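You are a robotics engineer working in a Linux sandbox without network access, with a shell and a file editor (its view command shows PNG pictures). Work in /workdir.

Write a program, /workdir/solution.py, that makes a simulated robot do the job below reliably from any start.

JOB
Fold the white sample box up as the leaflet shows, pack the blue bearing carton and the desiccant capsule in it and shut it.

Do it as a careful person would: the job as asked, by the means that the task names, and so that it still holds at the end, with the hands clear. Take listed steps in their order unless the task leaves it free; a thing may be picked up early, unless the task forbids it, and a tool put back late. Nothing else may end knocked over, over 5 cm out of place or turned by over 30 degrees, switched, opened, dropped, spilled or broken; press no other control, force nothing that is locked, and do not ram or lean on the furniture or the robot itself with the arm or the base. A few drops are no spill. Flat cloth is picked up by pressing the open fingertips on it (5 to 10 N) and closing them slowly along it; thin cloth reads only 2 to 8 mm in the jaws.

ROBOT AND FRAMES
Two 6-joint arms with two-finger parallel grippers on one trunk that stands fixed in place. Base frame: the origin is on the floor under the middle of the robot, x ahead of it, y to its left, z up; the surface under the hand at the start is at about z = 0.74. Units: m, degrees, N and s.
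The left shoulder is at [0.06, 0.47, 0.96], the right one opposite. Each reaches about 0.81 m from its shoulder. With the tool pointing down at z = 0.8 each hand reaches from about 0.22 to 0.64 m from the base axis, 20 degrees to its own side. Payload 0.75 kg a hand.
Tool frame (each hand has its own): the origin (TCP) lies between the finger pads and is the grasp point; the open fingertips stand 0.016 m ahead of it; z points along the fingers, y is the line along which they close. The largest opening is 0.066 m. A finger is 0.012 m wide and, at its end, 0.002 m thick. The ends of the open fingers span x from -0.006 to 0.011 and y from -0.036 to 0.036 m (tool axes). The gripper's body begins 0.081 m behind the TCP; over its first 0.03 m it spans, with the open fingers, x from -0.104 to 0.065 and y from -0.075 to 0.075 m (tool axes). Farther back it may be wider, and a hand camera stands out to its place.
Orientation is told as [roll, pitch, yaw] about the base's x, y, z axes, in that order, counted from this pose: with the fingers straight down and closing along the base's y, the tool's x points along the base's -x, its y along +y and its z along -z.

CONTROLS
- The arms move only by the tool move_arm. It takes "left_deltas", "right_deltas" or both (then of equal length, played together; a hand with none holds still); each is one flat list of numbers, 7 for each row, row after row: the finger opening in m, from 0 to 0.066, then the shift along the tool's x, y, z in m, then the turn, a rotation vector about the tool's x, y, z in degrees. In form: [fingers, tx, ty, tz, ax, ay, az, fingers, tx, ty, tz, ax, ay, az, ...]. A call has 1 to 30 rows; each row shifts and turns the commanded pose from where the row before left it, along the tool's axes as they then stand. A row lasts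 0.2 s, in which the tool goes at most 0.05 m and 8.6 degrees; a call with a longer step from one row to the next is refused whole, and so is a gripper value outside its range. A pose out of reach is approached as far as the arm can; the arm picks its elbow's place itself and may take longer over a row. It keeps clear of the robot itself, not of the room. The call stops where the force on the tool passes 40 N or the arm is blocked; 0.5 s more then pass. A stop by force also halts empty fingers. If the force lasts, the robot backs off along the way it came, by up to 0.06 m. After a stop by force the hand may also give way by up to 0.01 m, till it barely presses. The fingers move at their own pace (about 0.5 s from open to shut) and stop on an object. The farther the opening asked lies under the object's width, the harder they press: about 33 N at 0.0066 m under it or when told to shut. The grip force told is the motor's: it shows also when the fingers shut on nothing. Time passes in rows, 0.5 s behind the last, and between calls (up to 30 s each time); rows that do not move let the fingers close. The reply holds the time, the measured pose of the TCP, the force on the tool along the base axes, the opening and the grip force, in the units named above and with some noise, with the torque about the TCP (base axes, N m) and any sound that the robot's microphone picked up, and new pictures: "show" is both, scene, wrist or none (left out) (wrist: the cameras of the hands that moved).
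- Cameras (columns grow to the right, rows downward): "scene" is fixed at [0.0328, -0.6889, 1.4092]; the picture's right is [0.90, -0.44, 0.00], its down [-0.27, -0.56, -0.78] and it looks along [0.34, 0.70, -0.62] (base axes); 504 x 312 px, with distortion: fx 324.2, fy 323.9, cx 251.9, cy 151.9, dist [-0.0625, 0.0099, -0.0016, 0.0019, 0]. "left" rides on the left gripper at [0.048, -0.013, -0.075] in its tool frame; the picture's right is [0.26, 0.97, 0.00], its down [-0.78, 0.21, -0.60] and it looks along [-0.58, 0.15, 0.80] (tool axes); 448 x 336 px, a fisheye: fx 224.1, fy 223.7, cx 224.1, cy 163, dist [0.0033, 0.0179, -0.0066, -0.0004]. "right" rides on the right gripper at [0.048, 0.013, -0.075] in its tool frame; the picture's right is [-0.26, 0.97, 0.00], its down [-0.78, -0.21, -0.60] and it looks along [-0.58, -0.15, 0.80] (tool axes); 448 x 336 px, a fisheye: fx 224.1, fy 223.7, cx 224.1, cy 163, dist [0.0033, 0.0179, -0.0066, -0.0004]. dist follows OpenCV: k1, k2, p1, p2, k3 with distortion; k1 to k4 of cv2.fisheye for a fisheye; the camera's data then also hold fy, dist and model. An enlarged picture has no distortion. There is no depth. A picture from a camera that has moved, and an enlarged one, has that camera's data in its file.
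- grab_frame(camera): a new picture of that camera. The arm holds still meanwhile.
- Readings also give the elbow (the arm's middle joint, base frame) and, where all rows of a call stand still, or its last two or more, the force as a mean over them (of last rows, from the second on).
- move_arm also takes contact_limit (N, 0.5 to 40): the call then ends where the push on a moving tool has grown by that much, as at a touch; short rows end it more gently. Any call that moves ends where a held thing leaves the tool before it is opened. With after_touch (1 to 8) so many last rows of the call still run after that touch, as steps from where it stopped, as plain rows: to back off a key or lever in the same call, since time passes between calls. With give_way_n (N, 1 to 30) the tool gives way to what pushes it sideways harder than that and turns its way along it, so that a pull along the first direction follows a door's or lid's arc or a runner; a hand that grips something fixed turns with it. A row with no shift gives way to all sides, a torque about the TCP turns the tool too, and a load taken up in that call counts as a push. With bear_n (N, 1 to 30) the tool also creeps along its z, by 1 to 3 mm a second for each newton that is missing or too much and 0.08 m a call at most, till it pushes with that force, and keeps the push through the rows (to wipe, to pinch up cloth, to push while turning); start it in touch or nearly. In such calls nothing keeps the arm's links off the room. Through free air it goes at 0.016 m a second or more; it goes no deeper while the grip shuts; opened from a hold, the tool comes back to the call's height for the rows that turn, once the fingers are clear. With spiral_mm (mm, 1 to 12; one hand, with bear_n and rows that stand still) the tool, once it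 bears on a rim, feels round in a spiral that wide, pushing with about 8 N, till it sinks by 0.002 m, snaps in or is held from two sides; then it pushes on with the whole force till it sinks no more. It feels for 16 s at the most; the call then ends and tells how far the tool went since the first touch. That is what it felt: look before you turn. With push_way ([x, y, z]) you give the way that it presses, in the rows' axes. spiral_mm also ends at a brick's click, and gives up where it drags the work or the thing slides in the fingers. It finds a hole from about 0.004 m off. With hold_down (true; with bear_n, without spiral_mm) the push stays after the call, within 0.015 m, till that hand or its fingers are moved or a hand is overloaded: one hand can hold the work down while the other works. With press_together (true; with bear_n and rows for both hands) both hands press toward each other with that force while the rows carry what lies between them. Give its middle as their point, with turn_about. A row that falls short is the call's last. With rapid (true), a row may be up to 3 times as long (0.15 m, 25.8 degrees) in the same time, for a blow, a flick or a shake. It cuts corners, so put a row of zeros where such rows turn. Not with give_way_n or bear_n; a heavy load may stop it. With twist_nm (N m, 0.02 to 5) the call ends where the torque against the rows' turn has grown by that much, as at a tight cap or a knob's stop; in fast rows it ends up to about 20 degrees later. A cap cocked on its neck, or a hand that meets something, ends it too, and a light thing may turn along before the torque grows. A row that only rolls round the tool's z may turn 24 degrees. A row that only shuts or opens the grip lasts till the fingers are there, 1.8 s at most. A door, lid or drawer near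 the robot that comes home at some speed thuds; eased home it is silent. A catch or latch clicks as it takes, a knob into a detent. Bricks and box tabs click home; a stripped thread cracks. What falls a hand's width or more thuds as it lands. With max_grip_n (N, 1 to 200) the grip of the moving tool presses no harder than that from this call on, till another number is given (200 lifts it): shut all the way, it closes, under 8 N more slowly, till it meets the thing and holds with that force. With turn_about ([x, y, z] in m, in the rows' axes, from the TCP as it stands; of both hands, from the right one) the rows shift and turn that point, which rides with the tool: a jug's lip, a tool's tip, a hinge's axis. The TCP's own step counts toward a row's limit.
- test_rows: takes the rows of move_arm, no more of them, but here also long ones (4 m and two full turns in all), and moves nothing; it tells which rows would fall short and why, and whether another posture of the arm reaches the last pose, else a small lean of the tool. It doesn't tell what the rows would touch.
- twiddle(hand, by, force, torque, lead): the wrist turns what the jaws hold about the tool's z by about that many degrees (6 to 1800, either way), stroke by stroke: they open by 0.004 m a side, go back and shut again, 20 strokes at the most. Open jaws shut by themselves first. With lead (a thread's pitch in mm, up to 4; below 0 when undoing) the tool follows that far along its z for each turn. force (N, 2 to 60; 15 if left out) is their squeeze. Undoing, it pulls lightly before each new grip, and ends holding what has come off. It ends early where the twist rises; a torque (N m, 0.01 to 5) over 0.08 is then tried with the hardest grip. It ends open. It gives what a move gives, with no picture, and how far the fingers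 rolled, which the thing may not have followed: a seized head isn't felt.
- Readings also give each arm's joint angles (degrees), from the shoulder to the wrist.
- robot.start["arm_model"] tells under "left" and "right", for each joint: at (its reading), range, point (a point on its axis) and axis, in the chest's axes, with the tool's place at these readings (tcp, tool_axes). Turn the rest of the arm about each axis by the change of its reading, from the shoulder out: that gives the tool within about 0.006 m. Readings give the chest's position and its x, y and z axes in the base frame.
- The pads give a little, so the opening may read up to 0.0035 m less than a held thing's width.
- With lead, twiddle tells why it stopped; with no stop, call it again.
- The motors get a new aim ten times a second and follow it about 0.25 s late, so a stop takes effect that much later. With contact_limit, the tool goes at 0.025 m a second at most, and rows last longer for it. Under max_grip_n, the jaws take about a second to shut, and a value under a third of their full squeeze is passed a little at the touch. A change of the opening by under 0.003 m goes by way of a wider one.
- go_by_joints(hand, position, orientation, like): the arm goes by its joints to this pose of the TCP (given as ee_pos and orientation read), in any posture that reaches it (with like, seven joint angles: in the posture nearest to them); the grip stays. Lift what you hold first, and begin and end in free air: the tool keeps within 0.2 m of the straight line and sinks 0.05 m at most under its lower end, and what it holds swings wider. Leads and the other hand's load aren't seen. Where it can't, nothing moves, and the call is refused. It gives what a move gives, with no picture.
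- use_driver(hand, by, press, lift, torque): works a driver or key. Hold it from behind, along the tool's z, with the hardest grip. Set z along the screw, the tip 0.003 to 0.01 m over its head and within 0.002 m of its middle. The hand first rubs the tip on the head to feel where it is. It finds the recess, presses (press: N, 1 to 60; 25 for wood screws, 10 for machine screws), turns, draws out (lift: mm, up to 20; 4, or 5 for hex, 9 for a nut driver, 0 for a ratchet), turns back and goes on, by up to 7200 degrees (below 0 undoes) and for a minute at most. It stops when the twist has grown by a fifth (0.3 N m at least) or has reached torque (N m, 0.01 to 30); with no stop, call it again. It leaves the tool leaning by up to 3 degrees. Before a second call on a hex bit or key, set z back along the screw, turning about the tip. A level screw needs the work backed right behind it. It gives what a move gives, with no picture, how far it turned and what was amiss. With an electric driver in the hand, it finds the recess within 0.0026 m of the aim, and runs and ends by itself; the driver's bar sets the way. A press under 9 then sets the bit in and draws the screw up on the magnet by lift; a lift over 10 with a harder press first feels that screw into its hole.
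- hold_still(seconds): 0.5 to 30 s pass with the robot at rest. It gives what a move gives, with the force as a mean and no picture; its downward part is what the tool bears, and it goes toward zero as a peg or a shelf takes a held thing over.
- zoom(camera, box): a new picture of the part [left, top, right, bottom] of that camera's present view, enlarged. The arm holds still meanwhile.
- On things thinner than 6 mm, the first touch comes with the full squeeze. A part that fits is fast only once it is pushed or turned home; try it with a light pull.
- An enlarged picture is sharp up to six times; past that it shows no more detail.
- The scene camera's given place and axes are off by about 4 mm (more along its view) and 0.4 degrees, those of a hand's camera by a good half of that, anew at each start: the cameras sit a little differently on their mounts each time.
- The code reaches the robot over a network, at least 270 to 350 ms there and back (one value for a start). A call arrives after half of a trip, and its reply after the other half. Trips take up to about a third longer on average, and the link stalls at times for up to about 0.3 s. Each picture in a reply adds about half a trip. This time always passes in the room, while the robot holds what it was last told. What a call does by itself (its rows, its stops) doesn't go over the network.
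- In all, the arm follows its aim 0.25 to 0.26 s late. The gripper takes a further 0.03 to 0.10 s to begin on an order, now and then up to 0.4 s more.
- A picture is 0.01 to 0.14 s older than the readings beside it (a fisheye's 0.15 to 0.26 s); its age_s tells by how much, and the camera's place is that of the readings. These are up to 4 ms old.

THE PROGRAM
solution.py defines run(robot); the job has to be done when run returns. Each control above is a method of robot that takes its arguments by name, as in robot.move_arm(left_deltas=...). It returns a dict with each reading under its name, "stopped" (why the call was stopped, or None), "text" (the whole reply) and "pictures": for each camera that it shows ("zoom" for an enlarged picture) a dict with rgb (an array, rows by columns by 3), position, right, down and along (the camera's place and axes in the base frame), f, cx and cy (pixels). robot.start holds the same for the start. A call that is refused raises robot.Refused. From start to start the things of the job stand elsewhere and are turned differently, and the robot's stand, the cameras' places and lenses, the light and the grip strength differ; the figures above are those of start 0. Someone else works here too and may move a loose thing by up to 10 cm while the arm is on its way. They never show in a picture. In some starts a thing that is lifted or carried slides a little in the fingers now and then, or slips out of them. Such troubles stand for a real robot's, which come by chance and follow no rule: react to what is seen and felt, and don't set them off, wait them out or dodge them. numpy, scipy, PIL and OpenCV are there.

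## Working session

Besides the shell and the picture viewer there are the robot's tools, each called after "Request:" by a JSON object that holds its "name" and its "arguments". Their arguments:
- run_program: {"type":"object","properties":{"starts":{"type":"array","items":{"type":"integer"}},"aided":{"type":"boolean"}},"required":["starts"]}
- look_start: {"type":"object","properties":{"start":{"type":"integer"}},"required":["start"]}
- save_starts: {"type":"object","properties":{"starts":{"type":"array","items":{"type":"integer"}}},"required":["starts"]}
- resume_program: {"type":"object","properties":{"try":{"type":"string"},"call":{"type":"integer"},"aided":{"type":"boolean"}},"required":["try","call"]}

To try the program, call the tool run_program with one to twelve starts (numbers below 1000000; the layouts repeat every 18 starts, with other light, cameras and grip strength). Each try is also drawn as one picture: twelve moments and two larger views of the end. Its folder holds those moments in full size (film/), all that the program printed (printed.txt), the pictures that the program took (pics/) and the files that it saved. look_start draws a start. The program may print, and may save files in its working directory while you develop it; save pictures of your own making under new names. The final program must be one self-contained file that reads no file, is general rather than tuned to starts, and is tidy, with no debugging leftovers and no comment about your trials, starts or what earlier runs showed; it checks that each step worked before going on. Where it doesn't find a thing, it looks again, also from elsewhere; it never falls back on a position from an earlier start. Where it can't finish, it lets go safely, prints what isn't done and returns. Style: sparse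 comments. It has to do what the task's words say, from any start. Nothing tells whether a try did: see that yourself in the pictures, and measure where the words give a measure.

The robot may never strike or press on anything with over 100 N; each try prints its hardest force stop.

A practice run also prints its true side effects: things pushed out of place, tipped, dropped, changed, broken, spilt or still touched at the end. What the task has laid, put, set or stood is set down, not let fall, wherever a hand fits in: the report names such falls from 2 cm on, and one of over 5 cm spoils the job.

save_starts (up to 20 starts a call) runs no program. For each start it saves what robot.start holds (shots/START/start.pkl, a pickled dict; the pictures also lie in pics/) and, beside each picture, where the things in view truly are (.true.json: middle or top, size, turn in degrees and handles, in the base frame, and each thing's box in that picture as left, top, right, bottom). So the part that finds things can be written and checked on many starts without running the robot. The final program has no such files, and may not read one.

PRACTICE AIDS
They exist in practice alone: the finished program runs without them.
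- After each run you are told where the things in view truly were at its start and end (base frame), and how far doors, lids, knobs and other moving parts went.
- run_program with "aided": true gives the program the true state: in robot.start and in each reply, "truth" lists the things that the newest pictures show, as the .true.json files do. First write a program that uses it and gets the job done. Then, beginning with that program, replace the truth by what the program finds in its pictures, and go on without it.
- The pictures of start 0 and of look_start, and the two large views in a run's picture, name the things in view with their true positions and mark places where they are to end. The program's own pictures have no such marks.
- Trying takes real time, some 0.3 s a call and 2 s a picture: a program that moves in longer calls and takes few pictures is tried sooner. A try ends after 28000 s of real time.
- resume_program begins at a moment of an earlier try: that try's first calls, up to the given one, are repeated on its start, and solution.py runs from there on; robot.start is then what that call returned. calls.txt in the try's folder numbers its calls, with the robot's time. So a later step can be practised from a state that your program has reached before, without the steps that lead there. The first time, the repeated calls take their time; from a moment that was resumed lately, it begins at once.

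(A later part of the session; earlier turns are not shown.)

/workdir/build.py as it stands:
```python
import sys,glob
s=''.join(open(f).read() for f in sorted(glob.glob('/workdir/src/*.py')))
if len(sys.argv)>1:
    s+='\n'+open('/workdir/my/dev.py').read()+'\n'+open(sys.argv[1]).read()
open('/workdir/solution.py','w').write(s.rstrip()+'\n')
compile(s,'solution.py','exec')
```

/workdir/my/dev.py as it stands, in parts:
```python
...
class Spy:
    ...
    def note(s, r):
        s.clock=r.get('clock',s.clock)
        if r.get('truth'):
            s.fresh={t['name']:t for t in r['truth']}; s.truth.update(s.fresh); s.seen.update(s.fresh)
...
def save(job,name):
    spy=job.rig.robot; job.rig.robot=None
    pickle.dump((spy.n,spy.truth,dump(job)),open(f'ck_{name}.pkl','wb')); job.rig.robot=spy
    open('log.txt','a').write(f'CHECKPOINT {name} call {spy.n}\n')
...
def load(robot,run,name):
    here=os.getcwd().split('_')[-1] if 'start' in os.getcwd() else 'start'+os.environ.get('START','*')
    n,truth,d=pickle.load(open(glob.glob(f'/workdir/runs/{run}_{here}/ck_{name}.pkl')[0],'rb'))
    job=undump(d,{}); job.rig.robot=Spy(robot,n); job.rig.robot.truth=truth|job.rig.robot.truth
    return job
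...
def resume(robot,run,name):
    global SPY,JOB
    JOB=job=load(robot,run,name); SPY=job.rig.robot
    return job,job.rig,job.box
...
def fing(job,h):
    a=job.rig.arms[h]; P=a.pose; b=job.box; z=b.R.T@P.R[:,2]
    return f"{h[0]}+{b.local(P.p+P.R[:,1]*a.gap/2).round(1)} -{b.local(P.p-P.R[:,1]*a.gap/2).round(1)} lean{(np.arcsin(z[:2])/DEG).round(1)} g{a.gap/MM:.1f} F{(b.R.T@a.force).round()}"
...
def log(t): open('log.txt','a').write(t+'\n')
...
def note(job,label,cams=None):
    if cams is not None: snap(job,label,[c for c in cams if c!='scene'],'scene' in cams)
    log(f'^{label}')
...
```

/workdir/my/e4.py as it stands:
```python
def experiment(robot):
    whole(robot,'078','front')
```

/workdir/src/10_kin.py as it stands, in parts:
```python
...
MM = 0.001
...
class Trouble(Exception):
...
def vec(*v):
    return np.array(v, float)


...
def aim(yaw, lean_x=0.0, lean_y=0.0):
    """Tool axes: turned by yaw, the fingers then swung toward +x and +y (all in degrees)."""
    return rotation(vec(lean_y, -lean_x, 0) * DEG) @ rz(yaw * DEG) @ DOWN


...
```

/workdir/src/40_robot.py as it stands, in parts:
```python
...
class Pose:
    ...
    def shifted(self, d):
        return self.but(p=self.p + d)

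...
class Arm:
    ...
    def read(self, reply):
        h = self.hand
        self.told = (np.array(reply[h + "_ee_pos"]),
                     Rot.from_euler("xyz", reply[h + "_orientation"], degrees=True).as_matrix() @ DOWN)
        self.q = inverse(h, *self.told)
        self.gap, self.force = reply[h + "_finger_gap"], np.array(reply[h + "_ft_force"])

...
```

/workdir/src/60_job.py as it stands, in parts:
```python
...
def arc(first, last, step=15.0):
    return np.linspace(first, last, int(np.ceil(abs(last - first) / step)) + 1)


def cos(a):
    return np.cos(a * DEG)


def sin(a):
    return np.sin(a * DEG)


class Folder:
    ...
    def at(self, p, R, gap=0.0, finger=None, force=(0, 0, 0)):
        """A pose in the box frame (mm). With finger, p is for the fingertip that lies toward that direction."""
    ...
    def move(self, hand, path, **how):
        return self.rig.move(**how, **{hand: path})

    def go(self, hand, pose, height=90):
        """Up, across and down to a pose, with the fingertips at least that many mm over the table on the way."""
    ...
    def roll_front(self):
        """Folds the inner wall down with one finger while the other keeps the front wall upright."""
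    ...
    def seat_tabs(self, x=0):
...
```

```bash
cd /workdir; for r in 062 063 064 065; do echo == $r; cat runs/${r}_start3/log.txt | cut -c1-260 | sed -E 's/ z0\.74[0-3]| tilt0|box |\|[0-9]+s//g' | head -30; done; sed -n '/def roll_front/,/def seat_tabs/p' my/src_076/60_job.py
```

```text
== 062
roll_front>go [113] 0.349 -0.072 -1.1 F=44 T=8 I=12 far=84 fFE=85 fBE=-29 near=85 nFE=90 nBE=-34 nW=1? |l*[ 1 208 40] e[ 1 -3 2] g52 F[ 2 -1 4] |r [ -2 -45  3] e[0 1 0] g0 F[-4 -4 26] 
roll_front [114] 0.350 -0.072 -1.1 F=82 T=9 I=13 far=83 fFE=88 fBE=-29 near=85 nFE=90 nBE=-34 nW=1? |l*[ 2 99 64] e[2 2 0] g52 F[-6 9 4] |r [ -1 -45  3] e[1 1 0] g0 F[-3 -3 26] 
roll_front [115] 0.350 -0.072 -1.1 F=92 T=48 I=29 far=83 fFE=102 fBE=-29 near=84 nFE=106 nBE=-34 nW=1? |l*[ 2 66 48] e[ 2 6 -5] g60 F[-6 11 5] |r [ -1 -45  3] e[1 1 0] g0 F[-3 -3 26] 
^pressed
roll_front [116] 0.350 -0.072 -1.1 F=85 T=64 I=30 far=84 fFE=91 fBE=-29 near=84 nFE=90 nBE=-34 nW=1? |l*[ 2 68 44] e[ 2 5 -5] g50 F[-6 7 5] |r [ -1 -45  3] e[1 1 0] g0 F[-3 -2 26] 
^r176
roll_front [117] 0.350 -0.072 -1.1 F=84 T=67 I=37 far=85 fFE=89 fBE=-29 near=85 nFE=89 nBE=-34 nW=1? |l*[ 2 71 43] e[ 2 3 -3] g40 F[-5 5 6] |r [ -1 -45  3] e[1 1 0] g0 F[-4 -3 25] 
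^r188
roll_front [118] 0.350 -0.072 -1.1 F=89 T=72 I=43 far=87 fFE=92 fBE=-29 near=87 nFE=92 nBE=-34 nW=1? |l*[ 2 71 39] e[ 2 1 -4] g35 F[ 9 -11 -1] |r [ -2 -44  3] e[0 2 0] g0 F[-3 -3 3] stopped in row 3 (left hand): the held thing left the to
roll_front [119] 0.350 -0.072 -1.1 F=86 T=74 I=38 far=87 fFE=89 fBE=-29 near=87 nFE=89 nBE=-34 nW=1? |l*[ 0 72 42] e[0 2 0] g33 F[-6 10 4] |r*[ -1 -45  3] e[1 1 0] g0 F[ 7 7 17] 
^r203
roll_front [121] 0.350 -0.072 -1.1 F=90 T=76 I=41 far=88 fFE=94 fBE=-29 near=88 nFE=94 nBE=-34 nW=1 |l*[ 0 70 41] e[ 0 -1 5] g29 F[-6 12 7] |r [ -2 -45  3] e[0 1 0] g0 F[ 6 6 18] 
^r220
roll_front [123] 0.350 -0.072 -1.1 F=89 T=79 I=43 far=88 fFE=91 fBE=-29 near=88 nFE=91 nBE=-34 nW=1 |l*[ 0 71 37] e[ 0 -1 10] g37 F[ 10 -14 -1] |r [ -2 -45  3] e[0 1 0] g0 F[-2 -2 2] stopped in row 3 (left hand): the held thing left the t
roll_front [124] 0.350 -0.074 -1.1 F=89 T=90 I=40 far=89 fFE=90 fBE=-29 near=89 nFE=90 nBE=-34 nW=1 |l*[ 1 71 38] e[ 1 -1 11] g24 F[ 7 -11  4] |r*[ -1 -46  3] e[1 0 0] g0 F[-2 -1 2] stopped in row 3 (left hand): the held thing left the to
roll_front [125] 0.350 -0.074 -1.1 F=90 T=94 I=42 far=90 fFE=91 fBE=-29 near=90 nFE=92 nBE=-34 nW=1? |l*[ 1 71 35] e[ 1 -1 5] g24 F[-7 13 7] |r*[ -1 -46  3] e[ 1 -0 0] g0 F[ 3 5 16] 
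roll_front [126] 0.350 -0.074 -1.1 F=90 T=96 I=51 far=90 fFE=90 fBE=-29 near=90 nFE=90 nBE=-34 nW=1? |l*[-4 70 28] e[-4 -2 1] g23 F[-1 4 8] |r*[ -1 -47  3] e[ 1 -1 0] g0 F[ 3 4 24] 
^r240
roll_front [128] 0.351 -0.075 -1.1 F=90 T=97 I=60 far=90 fFE=90 fBE=-29 near=90 nFE=90 nBE=-34 nW=1? |l*[-5 71 27] e[-5 -3 9] g18 F[-12 22 15] |r [ -1 -47  3] e[ 1 -1 0] g0 F[ 3 4 23] 
^r258
roll_front [130] 0.351 -0.075 -1.1 F=90 T=96 I=62 far=90 fFE=90 fBE=-29 near=90 nFE=90 nBE=-34 nW=1? |l*[-5 72 27] e[-5 -7 13] g17 F[ 4 -8 8] |r [ -1 -47  3] e[ 1 -1 0] g0 F[ 2 3 23] 
^r272
== 063
 [132] 0.351 -0.075 -1.1 tilt1 F=89 T=96 I=64 B=1 far=90 fFE=90 fBE=-29 near=90 nFE=90 nBE=-34 nW=1? |l*[-7 75 29] e[-7 -3 5] g17 F[-13 17 -3] |r [ -3 -44  4] e[ 1 -1 1] g0 F[ 1 2 26] 
^12
 [134] 0.351 -0.075 -1.1 tilt1 F=89 T=95 I=65 B=1 far=90 fFE=90 fBE=-29 near=90 nFE=90 nBE=-34 nW=1? |l*[-7 75 30] e[-7 -3 6] g17 F[-11 16 -3] |r [ -3 -44  4] e[ 1 -1 1] g0 F[ 3 2 26] 
^7
 [136] 0.351 -0.075 -1.5 tilt1 F=89 T=95 I=65 B=1 far=90 fFE=90 fBE=-29 near=90 nFE=90 nBE=-34 nW=1? |l*[-7 75 30] e[-7 -3 6] g17 F[-11 14 -3] |r [ -3 -44  4] e[ 1 -1 1] g0 F[ 2 3 24] 
^0
 [138] 0.350 -0.075 -1.1 F=88 T=89 I=55 far=90 fFE=90 fBE=-29 near=90 nFE=90 nBE=-34 nW=1? |l*[-5 75 31] e[-5 -3 7] g30 F[-1 0 0] |r [ -3 -45  3] e[ 1 -2 0] g0 F[ 4 3 25] 
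^open
== 064
 [140] 0.350 -0.075 -1.5 F=88 T=84 I=60 far=89 fFE=90? fBE=-29 near=89 nFE=89 nBE=-34 nW=1 |l*[ 0 67 10] e[ 0 3 -2] g40 F[-1 -0 5] |r [ -2 -45  3] e[ 1 -2 0] g0 F[ 3 4 27] 
^40
 [143] 0.351 -0.076 -1.5 F=88 T=88 I=72 far=89 fFE=90? fBE=-29 near=89 nFE=90 nBE=-34 nW=1 |l*[-1 71 7] e[-1 1 -5] g26 F[ 15 -25 -9] |r [ -2 -45  3] e[ 1 -2 0] g0 F[ 2 2 26] 
^28
 [145] 0.351 -0.076 -1.7 F=90 T=70 I=109 far=88 fFE=90? fBE=-29 near=88 nFE=90 nBE=-34 nW=1 |l*[ 0 78 10] e[ 0 4 -2] g12 F[-1 1 -0] |r [ -2 -45  3] e[ 1 -2 0] g0 F[-1 -2 2] stopped in row 3 (left hand): the held thing left the tool; the c
 [146] 0.351 -0.076 -1.7 F=90 T=70 I=109 far=88 fFE=90? fBE=-29 near=88 nFE=90 nBE=-34 nW=1 |l*[-1 77 11] e[-1 4 -1] g12 F[-10 19  1] |r*[ -2 -45  3] e[ 1 -2 0] g0 F[-7 -6 28] 
^20
 [149] 0.351 -0.076 -1.7 F=90 T=69 I=111 far=88 fFE=90? fBE=-29 near=88 nFE=90 nBE=-34 nW=1 |l*[-1 78 12] e[-1 1 -0] g8 F[ 13 -20 -6] |r [ -2 -45  3] e[ 1 -2 0] g0 F[-6 -5 29] 
^0
 [152] 0.349 -0.070 -1.1 F=90 T=70 I=110 far=88 fFE=90? fBE=-29 near=88 nFE=90 nBE=-34 nW=1 |l*[-3 85 12] e[-3 7 -0] g8 F[ 9 -32 -3] |r [ -3 -39  4] e[-0 4 1] g0 F[-1 3 22] 
^0
 [154] 0.350 -0.069 -1.7 F=90 T=74 I=104 far=88 fFE=90? fBE=-29 near=88 nFE=90 nBE=-34 nW=1 |l*[ 4 74 15] e[4 6 3] g31 F[-8 15 5] |r [ -3 -39  3] e[-0 4 0] g0 F[-1 4 23] 
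^open
== 065
 [156] 0.350 -0.069 -1.7 F=90 T=75 I=104 far=88 fFE=90? fBE=-29 near=88 nFE=90 nBE=-34 nW=1 |l*[-2 77 68] e[-2 1 -2] g30 F[ 9 -16 -4] |r [ -2 -45  3] e[-0 4 0] g0 F[-1 3 24] 
^up
 [158] 0.350 -0.069 -1.7 F=90 T=75 I=104 far=88 fFE=90? fBE=-29 near=88 nFE=90 nBE=-34 nW=1 |l*[-1 77 63] e[-1 1 5] g0 F[ 2 -3 5] |r [ -2 -45  3] e[-0 4 0] g0 F[ 0 3 24] 
 [159] 0.350 -0.069 -1.7 F=90 T=75 I=104 far=88 fFE=90? fBE=-29 near=88 nFE=90 nBE=-34 nW=1 |l*[-1 77 58] e[-1 1 5] g0 F[ 2 -2 5] |r [ -2 -45  3] e[-0 4 0] g0 F[-1 3 24] 
 [160] 0.350 -0.069 -1.7 F=90 T=81 I=98 far=89 fFE=90? fBE=-29 near=89 nFE=90 nBE=-34 nW=1 |l*[-2 78 53] e[-2 2 1] g0 F[ 2 -3 11] |r [ -2 -45  3] e[0 4 0] g0 F[-0 3 22] 
^6
 [161] 0.350 -0.070 -1.7 F=90 T=84 I=96 far=89 fFE=90? fBE=-29 near=89 nFE=90 nBE=-34 nW=1 |l*[-2 78 53] e[-2 2 1] g0 F[-6 8 16] |r [ -2 -45  3] e[0 4 0] g0 F[ 0 4 23] 
^12
 [162] 0.350 -0.070 -1.7 F=90 T=89 I=90 far=89 fFE=90? fBE=-29 near=89 nFE=90 nBE=-34 nW=1 |l*[-2 78 52] e[-2 2 0] g0 F[-7 11 24] |r [ -2 -45  3] e[0 4 0] g0 F[-1 3 23] 
^18
 [163] 0.350 -0.070 -1.7 F=90 T=90 I=89 far=89 fFE=90? fBE=-29 near=89 nFE=90 nBE=-34 nW=1 |l*[-2 78 52] e[-2 2 0] g0 F[-7 13 29] |r [ -2 -45  3] e[0 4 0] g0 F[-0 3 23] 
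^24
 [164] 0.350 -0.070 -1.7 F=89 T=90 I=89 far=89 fFE=90? fBE=-29 near=89 nFE=90 nBE=-34 nW=1 |l*[-1 77 72] e[-1 1 2] g0 F[-1 0 -7] |r [ -2 -45  3] e[0 4 0] g0 F[-0 3 24] 
^end
    def roll_front(self):
        """Folds the inner wall down with one finger while the other keeps the front wall upright."""
        foot = vec(81.6, 1.4)

        def way(a):
            return vec(cos(a), sin(a))

        def jaws(tip, lean, wall, force=(0, 0)):
            """One fingertip at tip (y, z), the other just outside a front wall that stands at that angle."""
            gap = min(66, ((foot - tip) @ way(wall - 90) + 1.4) / (way(-lean) @ way(wall - 90)))
            return self.at((0, *(tip + way(-lean) * gap / 2)), aim(0, 0, -lean), gap, force=(0, *force))

        def on_inner(wall, heading, r):
            top = np.interp(heading, [120, 200, 260], [100, 125, 160])
            return foot + 49.1 * way(wall) + 6.7 * way(top) + r * way(heading) + 1.4 * way(heading - 90)

        def lifting(wall, r=84):
            tip = foot + r * way(wall) + 2 * way(wall - 90)
            return self.at((0, *(tip + 26 * way(-58))), aim(0, 0, -58), 52, force=(0, -1, 0))

        def pressing(heading, r, lean, wall):
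            force = 150 / r * way(heading + 90) * (1, 1.3) if heading < 200 else vec(-2, 150 / r * cos(heading) - 1)
            return jaws(on_inner(wall, heading, r), lean, min(wall, 87) if heading < 230 else wall, force)

        self.go("left", lifting(28, 130), height=40)
        self.move("left", [lifting(a) for a in arc(42, 90)], step=10)
        self.move("left", [pressing(130, 36, 55, 92), pressing(150, 42, 42, 92), pressing(165, 45, 32, 92)], step=6, turn=4)
        self.note("pressed")
        self.move("left", [pressing(176, 39, 28, 88), pressing(188, 32, 22, 86), pressing(203, 29, 14, 86)], step=3, turn=3)
        self.note("203")
        self.move("left", [jaws(vec(50, 33), 6, 88, (-1, -6)), jaws(vec(49, 22), 0, 90, (0, -5)),
                           jaws(vec(49, 10), 0, 90, (0, -2))], step=4, turn=3)
        self.note("down")
        self.pinch_front()

    def pinch_front(self):
        def pose(gap, z=10):
            return self.at((0, 83.5 - max(gap, 10) / 2, z), aim(0), gap)

        self.move("left", [pose(26), pose(18), pose(0)], step=4, rest=2)
        self.note("pinched")
        self.move("left", [pose(30), pose(30, 66)], step=15)
        self.box.angles.update(front=90, top=80, inner=100)

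    def seat_tabs(self):
```

```bash
cd /workdir; for r in 078 079 080; do echo == $r; grep -nE "roll_front|pinch_front|seat_tabs|^\^(down|pinched|seated|[0-9g]+ click|open)|^ \[" runs/${r}_start11/log.txt | sed -E 's/ z0\.74[0-3]| tilt0|box |\|[0-9]+s//g; s/ \|r .*//' | cut -c1-200 | head -24; done; grep -n -i "truth\|inner wall\|wall top" runs/080_start11/printed.txt | head; python3 - <<'E'
import json
t=json.load(open('/workdir/shots/11/pics/000_scene.true.json')) if __import__('os').path.exists('/workdir/shots/11/pics/000_scene.true.json') else None
import glob; print(glob.glob('/workdir/shots/11/*')+glob.glob('/workdir/shots/11/pics/*'))
for x in (t if isinstance(t,list) else t.get('things',t)):
    if isinstance(x,dict) and ('top' in x['name'] or 'inner' in x['name'] or 'front wall' in x['name']): print(x)
E
```

```text
== 078
125:roll_front>go [258] 0.353 -0.063 1.1 F=44 T=8 I=16 far=83 fFE=83 fBE=-23 near=87 nFE=90 nBE=-36 nW=1? |l*[ -1 208 42] e[-1 -3 3] g52 F[ 2 -2 4]
126:roll>roll_front [259] 0.353 -0.063 1.1 F=80 T=10 I=17 far=82 fFE=87 fBE=-23 near=87 nFE=90 nBE=-36 nW=1? |l*[-0 99 62] e[-0 1 -2] g52 F[-7 8 6]
127:roll>roll_front [260] 0.353 -0.063 1.1 F=91 T=43 I=38 far=82 fFE=96 fBE=-23 near=87 nFE=100 nBE=-36 nW=1? |l*[ 0 66 46] e[ 0 6 -8] g60 F[-8 11 5]
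129:roll>roll_front [261] 0.353 -0.063 1.1 F=88 T=46 I=78 far=84 fFE=90 fBE=-23 near=87 nFE=90 nBE=-36 nW=1? |l*[-1 70 37] e[-1 1 -5] g34 F[-5 10 6]
131:roll>roll_front [262] 0.353 -0.063 1.1 F=88 T=42 I=101 far=86 fFE=89 fBE=-23 near=87 nFE=90 nBE=-36 nW=1? |l*[-1 67 7] e[-1 1 -3] g34 F[-5 10 6]
132:^down
133:roll>pinch_front [263] 0.350 -0.060 2.3 F=90 T=34 I=119 far=86 fFE=90 fBE=-23 near=87 nFE=90 nBE=-36 nW=1? |l*[-6 74 2] e[-6 -5 -8] g26 F[ 13 -27 -11]
134:^pinched
135:roll>pinch_front [264] 0.348 -0.057 z0.749 4.0 tilt5 F=88 T=30 I=115 B=5 far=87 fFE=89 fBE=-20 near=88 nFE=90 nBE=-37 nW=1? |l*[-9 73 22] e[ -9  5 -44] g32 F[ 2 -2 -0]
143:roll_front>go [274] 0.351 -0.081 3.4 F=50 T=23 I=64 far=84 fFE=83 fBE=-20 near=87 nFE=89 nBE=-37 nW=1? |l*[ -0 204 40] e[-0 -8 1] g52 F[ 2 -1 5]
144:roll>roll_front [275] 0.351 -0.081 3.4 F=59 T=22 I=64 far=84 fFE=84 fBE=-20 near=87 nFE=89 nBE=-37 nW=1? |l*[ 3 96 66] e[ 3 -2 3] g52 F[-8 11 7]
145:roll>roll_front [276] 0.351 -0.081 3.4 F=92 T=22 I=64 far=82 fFE=106 fBE=-20 near=86 nFE=133 nBE=-37 nW=1? |l*[ 3 58 66] e[ 3 -2 13] g59 F[-10 16 22]
147:roll>roll_front [277] 0.352 -0.082 2.9 F=94 T=28 I=63 far=81 fFE=116 fBE=-20 near=82 nFE=125 nBE=-37 nW=1? |l*[ 4 66 50] e[ 4 -4 9] g32 F[-8 18 18]
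149:roll>roll_front [278] 0.352 -0.082 2.9 F=93 T=31 I=60 far=82 fFE=117 fBE=-20 near=82 nFE=120 nBE=-37 nW=1? |l*[ 6 63 51] e[ 6 -3 41] g39 F[ 9 -13  4]
157:roll_front>go [288] 0.353 -0.082 2.9 F=53 T=23 I=64 far=82 fFE=83 fBE=-20 near=82 nFE=90 nBE=-37 nW=1? |l*[ -1 206 42] e[-1 -5 3] g52 F[ 3 -3 4]
158:roll>roll_front [289] 0.353 -0.081 2.9 F=56 T=23 I=64 far=82 fFE=83 fBE=-20 near=82 nFE=90 nBE=-37 nW=1? |l*[-0 96 65] e[-0 -1 1] g52 F[-7 9 5]
159:roll>roll_front [290] 0.353 -0.082 2.9 F=95 T=22 I=64 far=79 fFE=122 fBE=-20 near=82 nFE=138 nBE=-37 nW=1? |l*[ 0 55 66] e[ 0 -5 12] g58 F[-7 14 15]
161:roll>roll_front [291] 0.353 -0.081 2.9 F=91 T=17 I=92 far=81 fFE=92 fBE=-20 near=82 nFE=92 nBE=-37 nW=1? |l*[ 1 68 43] e[ 1 -2 1] g34 F[-6 13 8]
163:roll>roll_front [292] 0.353 -0.082 2.9 F=91 T=25 I=100 far=83 fFE=92 fBE=-20 near=83 nFE=92 nBE=-37 nW=1? |l*[ 3 65 33] e[ 3 -1 23] g38 F[ 5 -7 1]
171:roll_front>go [302] 0.354 -0.081 2.9 F=53 T=23 I=64 far=83 fFE=83 fBE=-20 near=83 nFE=88 nBE=-37 nW=1? |l*[ 0 206 43] e[ 0 -5 5] g52 F[ 1 -2 4]
172:roll>roll_front [303] 0.354 -0.081 2.9 F=55 T=23 I=64 far=83 fFE=83 fBE=-20 near=83 nFE=88 nBE=-37 nW=1? |l*[-0 97 65] e[-0 -0 1] g52 F[-7 8 4]
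173:roll>roll_front [304] 0.354 -0.081 2.9 F=75 T=22 I=64 far=82 fFE=86 fBE=-20 near=83 nFE=88 nBE=-37 nW=1? |l*[-1 66 45] e[-1 6 -9] g60 F[-9 12 3]
175:roll>roll_front [305] 0.354 -0.081 2.9 F=68 T=8 I=110 far=88 fFE=88 fBE=-20 near=88 nFE=90 nBE=-37 nW=1? |l*[-0 75 32] e[ -0  6 -10] g43 F[-9 17 4]
177:roll>roll_front [306] 0.355 -0.081 2.9 F=86 T=30 I=109 far=88 fFE=89 fBE=-20 near=88 nFE=89 nBE=-37 nW=1? |l*[ 1 68 4] e[ 1 2 -6] g35 F[ 10 -18 -1]
== 079
1:roll_front>go [258] 0.353 -0.063 1.1 F=44 T=8 I=16 far=83 fFE=83 fBE=-23 near=87 nFE=90 nBE=-36 nW=1? |l*[ -1 210 50] e[-1 -2 3] g52 F[-5 3 4]
2:roll>roll_front [259] 0.353 -0.063 1.1 F=80 T=10 I=17 far=82 fFE=88 fBE=-23 near=87 nFE=90 nBE=-36 nW=1? |l*[ 0 98 63] e[ 0 2 -1] g51 F[-6 9 5]
3:roll>roll_front [260] 0.353 -0.063 1.1 F=88 T=44 I=97 far=85 fFE=89 fBE=-23 near=86 nFE=90 nBE=-36 nW=1? |l*[ 0 69 26] e[0 1 1] g32 F[ 12 -18 -0]
4:roll>roll_front [261] 0.353 -0.064 0.6 F=89 T=41 I=96 far=85 fFE=90 fBE=-23 near=86 nFE=90 nBE=-36 nW=1? |l*[ 1 68 30] e[1 1 5] g32 F[-11 19  3] |r*[ -1 -46  3] e[ 2 -1 0] g0 F[ 7 7 16] 
5:^down
6:roll>pinch_front [262] 0.354 -0.065 0.6 F=91 T=54 I=123 far=88 fFE=90 fBE=-23 near=88 nFE=90 nBE=-36 nW=1? |l*[ 2 77 27] e[ 2 -2 13] g9 F[ 9 -11  3]
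7:^pinched
8:roll>pinch_front [263] 0.353 -0.066 0.6 F=52 T=26 I=65 far=84 fFE=83 fBE=-23 near=87 nFE=89 nBE=-36 nW=1? |l*[ 1 68 71] e[ 1 -1 5] g30 F[-2 4 -6]
9:seat_tabs>go [264] 0.353 -0.066 0.6 F=44 T=25 I=65 far=84 fFE=83 fBE=-23 near=87 nFE=89 nBE=-36 nW=1? |l*[-1 75 67] e[-1 -1 5] g0 F[ 1 -2 2]
10:roll>seat_tabs [265] 0.353 -0.066 0.6 F=20 T=23 I=68 far=84 fFE=83 fBE=-23 near=87 nFE=89 nBE=-36 nW=1? |l*[-5 92 22] e[ -5 16 -30] g0 F[ 2 -2 4]
11:^seated
12:roll>seat_tabs [266] 0.353 -0.066 0.6 F=36 T=23 I=59 far=84 fFE=83 fBE=-23 near=87 nFE=89 nBE=-36 nW=1? |l*[-1 78 70] e[-1 1 0] g0 F[-0 -1 -8]
15:roll_front>go [271] 0.353 -0.066 0.6 F=36 T=23 I=59 far=84 fFE=83 fBE=-23 near=87 nFE=89 nBE=-36 nW=1? |l*[ -0 166 76] e[-0 -9 8] g52 F[ 2 -2 4]
16:roll>roll_front [272] 0.353 -0.066 0.6 F=90 T=26 I=65 far=82 fFE=92 fBE=-23 near=87 nFE=91 nBE=-36 nW=1? |l*[ 5 69 43] e[5 4 3] g52 F[-10 17 10]
17:roll>roll_front [273] 0.353 -0.067 0.6 F=89 T=38 I=103 far=85 fFE=89 fBE=-23 near=87 nFE=90 nBE=-36 nW=1? |l*[ 2 68 27] e[2 1 2] g31 F[-10 16  4]
18:^down
19:roll>pinch_front [274] 0.354 -0.067 0.6 F=91 T=56 I=122 far=88 fFE=90 fBE=-23 near=88 nFE=90 nBE=-36 nW=1? |l*[ 3 78 20] e[ 3 -0 6] g8 F[ 2 -3 -0]
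20:^pinched
21:roll>pinch_front [275] 0.353 -0.067 0.6 F=52 T=28 I=68 far=84 fFE=83 fBE=-23 near=87 nFE=89 nBE=-36 nW=1? |l*[ 3 70 65] e[ 3 2 -1] g30 F[ 7 -11 -6]
22:seat_tabs>go [276] 0.353 -0.067 0.6 F=40 T=27 I=68 far=84 fFE=83 fBE=-23 near=87 nFE=89 nBE=-36 nW=1? |l*[ 2 77 61] e[ 2 1 -1] g0 F[ 2 -6 -0]
23:roll>seat_tabs [277] 0.353 -0.067 0.6 F=19 T=24 I=68 far=84 fFE=83 fBE=-23 near=87 nFE=89 nBE=-36 nW=1? |l*[-5 96 19] e[ -5 19 -33] g0 F[ 3 -3 6]
24:^seated
25:roll>seat_tabs [278] 0.353 -0.067 0.6 F=35 T=23 I=61 far=84 fFE=83 fBE=-23 near=87 nFE=89 nBE=-36 nW=1? |l*[ 3 78 68] e[ 3 1 -2] g0 F[ 0 -0 -7]
28:roll_front>go [283] 0.353 -0.067 0.6 F=35 T=23 I=61 far=84 fFE=83 fBE=-23 near=87 nFE=89 nBE=-36 nW=1? |l*[ -2 167 73] e[-2 -7 5] g52 F[-0 -1 4]
== 080
1:roll_front>go [258] 0.353 -0.063 1.1 F=44 T=8 I=16 far=83 fFE=83 fBE=-23 near=87 nFE=90 nBE=-36 nW=1? |l*[ -1 210 50] e[-1 -2 3] g52 F[-7 2 6]
2:roll_front [259] 0.353 -0.063 1.1 F=80 T=10 I=17 far=82 fFE=88 fBE=-23 near=87 nFE=90 nBE=-36 nW=1? |l*[ 0 97 63] e[ 0 0 -1] g52 F[-8 9 6]
3:roll_front [260] 0.353 -0.063 1.1 F=91 T=43 I=93 far=85 fFE=92 fBE=-23 near=86 nFE=94 nBE=-36 nW=1? |l*[ 1 67 30] e[ 1 -0 5] g32 F[-9 16 11]
4:^down
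5: [261] 0.353 -0.063 1.1 F=91 T=57 I=122 far=88 fFE=90 fBE=-23 near=88 nFE=90 nBE=-36 nW=1? |l*[ 3 79 21] e[3 0 7] g9 F[ 5 -8 4]
7: [262] 0.353 -0.063 1.1 F=90 T=59 I=120 far=88 fFE=90 fBE=-23 near=88 nFE=90 nBE=-36 nW=1? |l*[ 2 79 21] e[ 2 1 -0] g8 F[-0 0 6]
8:^10 clicks 0
9: [263] 0.353 -0.063 1.1 F=90 T=59 I=120 far=88 fFE=90 fBE=-23 near=88 nFE=90 nBE=-36 nW=1? |l*[ 2 79 21] e[ 2 1 -0] g8 F[-2 2 9]
10:^14 clicks 0
11: [264] 0.353 -0.063 1.1 F=90 T=60 I=120 far=88 fFE=90 fBE=-23 near=88 nFE=90 nBE=-36 nW=1? |l*[ 2 79 20] e[ 2 1 -0] g8 F[ 1 -3 15]
12:^18 clicks 0
13: [265] 0.353 -0.063 1.1 F=90 T=60 I=119 far=88 fFE=90 fBE=-23 near=88 nFE=90 nBE=-36 nW=1? |l*[ 3 79 20] e[ 3 1 -0] g8 F[ 4 -8 21]
14:^22 clicks 0
15: [266] 0.353 -0.063 1.1 F=90 T=61 I=119 far=88 fFE=90 fBE=-23 near=88 nFE=90 nBE=-36 nW=1? |l*[ 3 79 20] e[ 3 1 -0] g8 F[-4 7 24]
16:^26 clicks 0
17: [267] 0.353 -0.063 1.1 F=90 T=61 I=118 far=88 fFE=90 fBE=-23 near=88 nFE=90 nBE=-36 nW=1? |l*[ 2 79 20] e[ 2 1 -1] g8 F[-0 -2 18]
18:^g4 clicks 0
19: [268] 0.353 -0.063 1.1 F=90 T=61 I=118 far=88 fFE=90 fBE=-23 near=88 nFE=90 nBE=-36 nW=1? |l*[-1 80 14] e[-1 2 -7] g9 F[ 8 -13 10]
20:^g7 clicks 0
21: [269] 0.353 -0.062 1.1 F=90 T=54 I=116 far=88 fFE=90 fBE=-23 near=88 nFE=90 nBE=-36 nW=1? |l*[-2 77 12] e[-2 1 -2] g16 F[-11 16  2]
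22:^open
['/workdir/shots/11/start.pkl', '/workdir/shots/11/pics', '/workdir/shots/11/pics/000_scene.png', '/workdir/shots/11/pics/000_left.json', '/workdir/shots/11/pics/000_left.png', '/workdir/shots/11/pics/000_scene.json', '/workdir/shots/11/pics/000_scene.true.json', '/workdir/shots/11/pics/000_right.true.json', '/workdir/shots/11/pics/000_right.png', '/workdir/shots/11/pics/000_left.true.json', '/workdir/shots/11/pics/000_right.json']
{'name': 'white sample box inner wall', 'centre': [0.391, 0.049, 0.741], 'handles': [[0.4, 0.063, 0.741]], 'moves': 'turns', 'axis': [0.86, -0.51, 0.0], 'pivot': [0.379, 0.029, 0.741], 'now': 0.0, 'shut_open': [90.0, 0.0], 'box': [183, 126, 220, 170]}
{'name': 'white sample box wall top', 'centre': [0.377, 0.026, 0.741], 'moves': 'turns', 'axis': [0.86, -0.51, 0.0], 'pivot': [0.375, 0.023, 0.741], 'now': -0.0, 'shut_open': [90.0, 0.0], 'box': [197, 125, 221, 164]}
{'name': 'white sample box front wall', 'centre': [0.363, 0.002, 0.741], 'moves': 'turns', 'axis': [0.86, -0.51, 0.0], 'pivot': [0.35, -0.019, 0.741], 'now': -0.0, 'shut_open': [90.0, 0.0], 'box': [198, 118, 237, 164]}
```

```bash
cd /workdir; cat > my/e3.py <<'E'
def experiment(robot):
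    job,rig,box=resume(robot,'078','front'); self=job
    foot, bent = vec(81.6, 1.4), self.box.angles["top"] + self.box.angles["inner"]
    def way(a): return vec(cos(a), sin(a))
    def jaws(tip, lean, wall, force=(0, 0)):
        gap = min(66, ((foot - tip) @ way(wall - 90) + 1.4) / (way(-lean) @ way(wall - 90)))
        return self.at((0, *(tip + way(-lean) * gap / 2)), aim(0, 0, -lean), gap, force=(0, *force))
    def on_inner(wall, heading, r, clear=0.0):
        top = wall + np.interp(heading - wall, [0, 30, 65, 115, 170], [0, 12, 40, 80, 85])
        return foot + 49.1 * way(wall) + 6.7 * way(top) + r * way(heading) + (1.4 + clear) * way(heading - 90)
    def lifting(wall, clear=0.0):
        tip = on_inner(wall, wall + np.interp(bent, [25, 60], [0, 60]) + max(bent - 60, 0), 28, clear)
        return self.at((0, *(tip + 26 * way(-58))), aim(0, 0, -58), 52, force=(0, -1, 0))
    def pressing(heading, r, lean, wall):
        force = 130 / r * way(heading + 90) if heading < 200 else vec(-2, 130 / r * cos(heading))
        return jaws(on_inner(wall, heading, r), lean, min(wall, 87), force)
    def close(heading, r, lean, f):
        return jaws(on_inner(90, heading, r), lean, 87, (-1,-f))
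    start = max(self.box.angles["front"], 42)
    self.go("left", lifting(start).shifted(self.box.R @ vec(0, 0.055, 0.005 + bent / 4 * MM)), height=75)
    self.move("left", [lifting(start, 8)] + [lifting(a) for a in arc(start, 90)], step=10)
    self.move("left", [pressing(130, 36, 55, 92), pressing(150, 40, 48, 92)], step=4, turn=3)
    for a in ((148,26,48,3),(148,12,48,5),(165,12,46,8),(185,12,42,9),(205,12,36,9),(190,28,28,3)):
        self.move("left", close(*a), step=3, turn=3); job.note(str(a)+fing(job,'left'))
    self.move("left", [pressing(203, 34, 14, 86),jaws(vec(50, 34), 6, 88, (-1, -3))], step=4, turn=3)
    self.move("left", [jaws(vec(49, 22), 0, 90, (0, -3))], step=4, turn=3)
    save(job,'down')
E
python3 build.py my/e3.py
```

```text
(no output)
```

Request:
{"name": "resume_program", "arguments": {"try": "078_start11", "call": 257, "aided": true}}

```text
start 11: the program ran to its end; ended at 601 s after 12 calls; force stops 0; side effects: sample box is still touched; sample box front is still touched; sample box inner is still touched; picture: runs/081_start11/film.png
truly, at the start (base frame, m): white sample box middle [0.308, -0.089, 0.741], turned 149.0 degrees; blue bearing carton middle [0.284, 0.296, 0.75], turned -74.0 degrees; white sample box inside top [0.307, -0.091, 0.743], turned 149.0 degrees; desiccant capsule middle [0.35, 0.212, 0.75], turned 27.0 degrees; white sample box inner wall middle [0.391, 0.049, 0.741], turned to 0.0 degrees (shut 90.0, open 0.0); white sample box right front ear middle [0.277, 0.055, 0.741], turned to -0.0 degrees (shut 90.0, open 0.0); white sample box left side middle [0.395, -0.141, 0.741], turned to -0.0 degrees (shut 90.0, open 0.0); white sample box wall top middle [0.377, 0.026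, 0.741], turned to -0.0 degrees (shut 90.0, open 0.0); white sample box front wall middle [0.363, 0.002, 0.741], turned to -0.0 degrees (shut 90.0, open 0.0); white sample box back wall middle [0.254, -0.18, 0.741], turned to -0.0 degrees (shut 90.0, open 0.0); white sample box left front ear middle [0.45, -0.049, 0.741], turned to -0.0 degrees (shut 90.0, open 0.0); white sample box left back ear middle [0.341, -0.232, 0.741], turned to 0.0 degrees (shut 90.0, open 0.0); leaflet middle [0.589, -0.087, 0.873], turned -91.0 degrees; white sample box right side middle [0.221, -0.037, 0.741], turned to -0.0 degrees (shut 90.0, open 0.0); white sample box right back ear middle [0.167, -0.128, 0.741], turned to 0.0 degrees (shut 90.0, open 0.0); white sample box lid middle [0.202, -0.267, 0.741], turned to 0.0 degrees (shut 90.0, open 0.0)
truly, at the end (base frame, m): white sample box middle [0.355, -0.063, 0.741], turned -179.0 degrees; blue bearing carton middle [0.441, 0.196, 0.75], turned 1.0 degrees; white sample box inside top [0.355, -0.065, 0.743], turned -179.0 degrees; desiccant capsule middle [0.53, 0.198, 0.75], turned 27.0 degrees; white sample box inner wall middle [0.354, -0.004, 0.773], turned to 39.6 degrees (shut 90.0, open 0.0); white sample box wall top middle [0.354, 0.016, 0.79], turned to 96.8 degrees (shut 90.0, open 0.0); white sample box front wall middle [0.354, 0.019, 0.766], turned to 88.5 degrees (shut 90.0, open 0.0); white sample box right front ear middle [0.307, 0.014, 0.766], turned to 89.9 degrees (shut 90.0, open 0.0); white sample box left front ear middle [0.401, 0.015, 0.766], turned to 89.5 degrees (shut 90.0, open 0.0); white sample box back wall middle [0.356, -0.17, 0.741], turned to 0.1 degrees (shut 90.0, open 0.0); white sample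 box left side middle [0.431, -0.063, 0.766], turned to 90.0 degrees (shut 90.0, open 0.0); white sample box right side middle [0.278, -0.064, 0.766], turned to 90.0 degrees (shut 90.0, open 0.0); white sample box left back ear middle [0.443, -0.166, 0.766], turned to -22.9 degrees (shut 90.0, open 0.0); white sample box right back ear middle [0.263, -0.165, 0.766], turned to -36.3 degrees (shut 90.0, open 0.0); white sample box lid middle [0.356, -0.271, 0.741], turned to -0.1 degrees (shut 90.0, open 0.0); white sample box left lid wing middle [0.447, -0.273, 0.742], turned to 0.1 degrees (shut 90.0, open 0.0)
truly, parts that move: white sample box inner wall turns from 90 (shut) to 0 (open) degrees: 0 at the start, 0 to 42.4 on the way, 39.6 at the end; white sample box right front ear turns from 90 (shut) to 0 (open) degrees: -0 at the start, -0 to 97.5 on the way, 89.9 at the end; white sample box left side turns from 90 (shut) to 0 (open) degrees: -0 at the start, -0 to 90 on the way, 90 at the end; white sample box wall top turns from 90 (shut) to 0 (open) degrees: -0 at the start, -0 to 96.8 on the way, 96.8 at the end; white sample box front wall turns from 90 (shut) to 0 (open) degrees: -0 at the start, -0 to 90.9 on the way, 88.5 at the end; white sample box back wall turns from 90 (shut) to 0 (open) degrees: -0 at the start, -0 to 0.3 on the way, 0.1 at the end; white sample box left front ear turns from 90 (shut) to 0 (open) degrees: -0 at the start, -0 to 93.5 on the way, 89.5 at the end; white sample box left back ear turns from 90 (shut) to 0 (open) degrees: 0 at the start, -22.9 to 0 on the way, -22.9 at the end
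```

```bash
cd /workdir; cat > my/l3.sh <<'E'
#!/bin/bash
d=${2:-$(ls -dt runs/* | head -1)}
tr '\n' '~' < $d/log.txt | sed 's/~\^/ ^/g' | tr '~' '\n' | sed -E 's/ z0\.74[0-3]| tilt0|box |\|[0-9]+s//g; s/ [fn]BE=-[0-9]+\??//g; s/ [fn]W=-?[01]\??//g; s/\[ +/[/g; s/  +/ /g; s/ \|r \[[^|]*F\[[^]]*\]//; s/stopped in (row [0-9]+)[^:]*: (the [a-z]+).*/STOP \1 \2/' | cut -c1-230 | tail -${1:-20}
E
chmod +x my/l3.sh; my/l3.sh
```

```text
go [258] 0.353 -0.063 1.1 F=44 T=8 I=16 far=83 fFE=83 near=87 nFE=90 |l*[-1 210 50] e[-1 -2 3] g52 F[-7 2 6] 
 [259] 0.353 -0.063 1.1 F=80 T=9 I=17 far=82 fFE=88 near=87 nFE=90 |l*[0 97 63] e[0 0 -1] g51 F[-8 9 6] 
 [260] 0.353 -0.063 1.1 F=91 T=29 I=38 far=82 fFE=94 near=87 nFE=98 |l*[-1 65 49] e[-1 2 -5] g64 F[-6 10 7] 
 [261] 0.354 -0.064 0.6 F=89 T=28 I=35 far=82 fFE=91 near=87 nFE=90 |l*[0 71 54] e[0 1 -1] g43 F[7 -9 -4]
 [262] 0.354 -0.064 0.6 F=89 T=27 I=33 far=82 fFE=91 near=86 nFE=90 |l*[-1 78 55] e[-1 1 0] g26 F[8 -8 1]
 [263] 0.354 -0.064 0.6 F=86 T=61 I=39 far=84 fFE=91 near=86 nFE=90 |l*[-0 77 44] e[-0 2 -5] g30 F[-4 5 12]
 [264] 0.354 -0.064 0.6 F=87 T=85 I=39 far=88 fFE=89 near=88 nFE=89 |l*[-0 78 37] e[-0 3 -7] g30 F[-3 3 9]
 [265] 0.354 -0.064 0.6 F=88 T=90 I=42 far=89 fFE=89 near=89 nFE=89 |l*[-1 77 35] e[-1 3 -6] g28 F[-2 3 10]
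 [266] 0.354 -0.064 0.6 F=85 T=80 I=30 far=88 fFE=89 near=88 nFE=89 |l*[-3 67 36] e[-3 1 -4] g42 F[-8 11 5]
 [267] 0.354 -0.064 0.6 F=88 T=93 I=38 far=89 fFE=90 near=89 nFE=90 |l*[-3 67 28] e[-3 -0 -4] g35 F[-6 10 5] 
 [268] 0.354 -0.064 0.6 F=89 T=96 I=40 far=90 fFE=90 near=90 nFE=90 |l*[-2 67 22] e[-2 1 -0] g37 F[11 -17 -2] STOP row 3 the held
 [269] 0.355 -0.063 0.6 F=88 T=97 I=40 far=90 fFE=90 near=90 nFE=90 |l*[-2 67 24] e[-2 1 2] g35 F[-11 19 4] |r*[1 -45 3] e[3 -0 -0] g0 F[7 7 17] 
CHECKPOINT down call 269
```

```bash
cd /workdir; python3 - <<'E'
import re
s=open('src/60_job.py').read()
a=s.index('    def roll_front(self):'); b=s.index('    def seat_tabs(')
new='''    def roll_front(self):
        """Folds the wall's top and the inner wall down with one finger while the other keeps the front wall upright."""
        foot, bent = vec(81.6, 1.4), self.box.angles["top"] + self.box.angles["inner"]

        def way(a):
            return vec(cos(a), sin(a))

        def on_inner(wall, heading, r, clear=0.0):
            top = wall + np.interp(heading - wall, [0, 30, 65, 115, 170], [0, 12, 40, 85, 85])
            return foot + 49.1 * way(wall) + 6.7 * way(top) + r * way(heading) + (1.4 + clear) * way(heading - 90)

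        def lifting(wall, clear=0.0):
            tip = on_inner(wall, wall + np.interp(bent, [25, 60], [0, 60]) + max(bent - 60, 0), 28, clear)
            return self.at((0, *(tip + 26 * way(-58))), aim(0, 0, -58), 52, force=(0, -1, 0))

        def jaws(heading, r, lean, wall, inward, down):
            """One fingertip on the inner wall, r mm from its crease; the other just outside the front wall."""
            tip = on_inner(wall, heading, r)
            outer = way(min(wall, 88) - 90)
            gap = min(66, ((foot - tip) @ outer + 1.4) / (way(-lean) @ outer))
            return self.at((0, *(tip + way(-lean) * gap / 2)), aim(0, 0, -lean), gap, force=(0, -inward, -down))

        start = max(self.box.angles["front"], 42)
        self.go("left", lifting(start).shifted(self.box.R @ vec(0, 0.055, 0.005 + bent / 4 * MM)), height=75)
        self.move("left", [lifting(start, 8)] + [lifting(a) for a in arc(start, 90)], step=10)
        # Pressed close to the two creases, the card bends at the top one; pressed far out, at the inner one.
        top = ((130, 36, 55, 92, 2.3, 2.8), (150, 40, 48, 92, 1.6, 2.8), (148, 26, 48, 90, 1, 3), (148, 12, 48, 90, 1, 5),
               (165, 12, 46, 90, 1, 8), (190, 12, 42, 90, 1, 9))
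        inner = ((182, 28, 30, 88, 1, 3), (185, 42, 20, 88, 1, 3), (203, 42, 12, 88, 1, 3), (222, 42, 5, 89, 0, 3),
                 (240, 42, 0, 90, 0, 2))
        self.move("left", [jaws(*stage) for stage in top if stage[0] > min(90 + bent, 180)], step=3.5, turn=3)
        self.note("top")
        self.move("left", [jaws(*stage) for stage in inner], step=4, turn=3)
        self.note("down")

    def pinch_front(self):
        """Squeezes the inner wall against the front wall by its lower edge, so that its tabs slide to their slots."""
        def pose(gap, z):
            return self.at((0, 83.5 - max(gap, 10) / 2, z), aim(0), gap)

        for attempt, z in enumerate((10, 7, 14)):
            if attempt:
                self.move("left", [pose(42, z + 6), pose(42, z)], step=5)
            self.move("left", [pose(gap, z) for gap in (28, 24, 20, 15, 0)], rest=2)
            self.note("pinched")
            if self.rig.left.gap < 0.012:
                self.move("left", [pose(30, z), pose(30, 66)], step=15)
                self.box.angles.update(front=90, top=80, inner=100)
                return
        self.move("left", [self.at((0, 72, z), aim(0), 66) for z in (20, 20, 20, 50)], step=10)
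        self.box.angles.update(front=52, top=45, inner=40)
        raise Trouble("the inner wall does not come home")

'''
open('src/60_job.py','w').write(s[:a]+new+s[b:])
E
python3 build.py my/e4.py
```

```text
(no output)
```

Request:
{"name": "resume_program", "arguments": {"try": "078_start11", "call": 257, "aided": true}}

```text
start 11: the program ran to its end; ended at 699 s after 51 calls; force stops 0; side effects: none; picture: runs/082_start11/film.png
truly, at the start (base frame, m): white sample box middle [0.308, -0.089, 0.741], turned 149.0 degrees; blue bearing carton middle [0.284, 0.296, 0.75], turned -74.0 degrees; white sample box inside top [0.307, -0.091, 0.743], turned 149.0 degrees; desiccant capsule middle [0.35, 0.212, 0.75], turned 27.0 degrees; white sample box inner wall middle [0.391, 0.049, 0.741], turned to 0.0 degrees (shut 90.0, open 0.0); white sample box right front ear middle [0.277, 0.055, 0.741], turned to -0.0 degrees (shut 90.0, open 0.0); white sample box left side middle [0.395, -0.141, 0.741], turned to -0.0 degrees (shut 90.0, open 0.0); white sample box wall top middle [0.377, 0.026, 0.741], turned to -0.0 degrees (shut 90.0, open 0.0); white sample box front wall middle [0.363, 0.002, 0.741], turned to -0.0 degrees (shut 90.0, open 0.0); white sample box back wall middle [0.254, -0.18, 0.741], turned to -0.0 degrees (shut 90.0, open 0.0); white sample box left front ear middle [0.45, -0.049, 0.741], turned to -0.0 degrees (shut 90.0, open 0.0); white sample box left back ear middle [0.341, -0.232, 0.741], turned to 0.0 degrees (shut 90.0, open 0.0); leaflet middle [0.589, -0.087, 0.873], turned -91.0 degrees; white sample box right side middle [0.221, -0.037, 0.741], turned to -0.0 degrees (shut 90.0, open 0.0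); white sample box right back ear middle [0.167, -0.128, 0.741], turned to 0.0 degrees (shut 90.0, open 0.0); white sample box lid middle [0.202, -0.267, 0.741], turned to 0.0 degrees (shut 90.0, open 0.0)
truly, at the end (base frame, m): white sample box middle [0.358, -0.062, 0.741], turned -179.0 degrees; blue bearing carton middle [0.441, 0.196, 0.75], turned 1.0 degrees; white sample box inside top [0.358, -0.064, 0.743], turned -179.0 degrees; desiccant capsule middle [0.53, 0.198, 0.75], turned 27.0 degrees; white sample box inner wall middle [0.357, 0.026, 0.793], turned to 64.0 degrees (shut 90.0, open 0.0); white sample box wall top middle [0.357, 0.05, 0.783], turned to 49.4 degrees (shut 90.0, open 0.0); white sample box right front ear middle [0.309, 0.016, 0.767], turned to 88.4 degrees (shut 90.0, open 0.0); white sample box right back ear middle [0.265, -0.164, 0.765], turned to -36.3 degrees (shut 90.0, open 0.0); white sample box front wall middle [0.357, 0.035, 0.761], turned to 51.3 degrees (shut 90.0, open 0.0); white sample box right side middle [0.28, -0.063, 0.766], turned to 87.0 degrees (shut 90.0, open 0.0); white sample box back wall middle [0.359, -0.168, 0.742], turned to 0.1 degrees (shut 90.0, open 0.0); white sample box right lid wing middle [0.27, -0.274, 0.742], turned to 1.1 degrees (shut 90.0, open 0.0); white sample box lid middle [0.361, -0.269, 0.742], turned to -0.2 degrees (shut 90.0, open 0.0); white sample box left back ear middle [0.449, -0.164, 0.765], turned to -22.8 degrees (shut 90.0, open 0.0); white sample box left side middle [0.437, -0.061, 0.766], turned to 84.5 degrees (shut 90.0, open 0.0); white sample box left lid wing middle [0.452, -0.271, 0.742], turned to 0.1 degrees (shut 90.0, open 0.0)
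truly, parts that move: white sample box inner wall turns from 90 (shut) to 0 (open) degrees: 0 at the start, 0 to 109.9 on the way, 64 at the end; white sample box right front ear turns from 90 (shut) to 0 (open) degrees: -0 at the start, -0 to 91.2 on the way, 88.4 at the end; white sample box left side turns from 90 (shut) to 0 (open) degrees: -0 at the start, -0 to 90.2 on the way, 84.5 at the end; white sample box wall top turns from 90 (shut) to 0 (open) degrees: -0 at the start, -0 to 97.7 on the way, 49.4 at the end; white sample box front wall turns from 90 (shut) to 0 (open) degrees: -0 at the start, -0 to 90.4 on the way, 51.3 at the end; white sample box back wall turns from 90 (shut) to 0 (open) degrees: -0 at the start, -0 to 0.3 on the way, 0.1 at the end; white sample box left front ear turns from 90 (shut) to 0 (open) degrees: -0 at the start, -0 to 90.7 on the way, 83.1 at the end; white sample box left back ear turns from 90 (shut) to 0 (open) degrees: 0 at the start, -22.9 to 0 on the way, -22.8 at the end
trying to roll the front wall till its tabs click: the inner wall does not come home
trying to roll the front wall till its tabs click: a fingertip would be under the table
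trying to roll the front wall till its tabs click: a fingertip would be under the table
achieve:1138 < front_rolled:1316 < whole:1542 < experiment:1546 < run:1457 Unfinished('roll the front wall till its tabs click')
```

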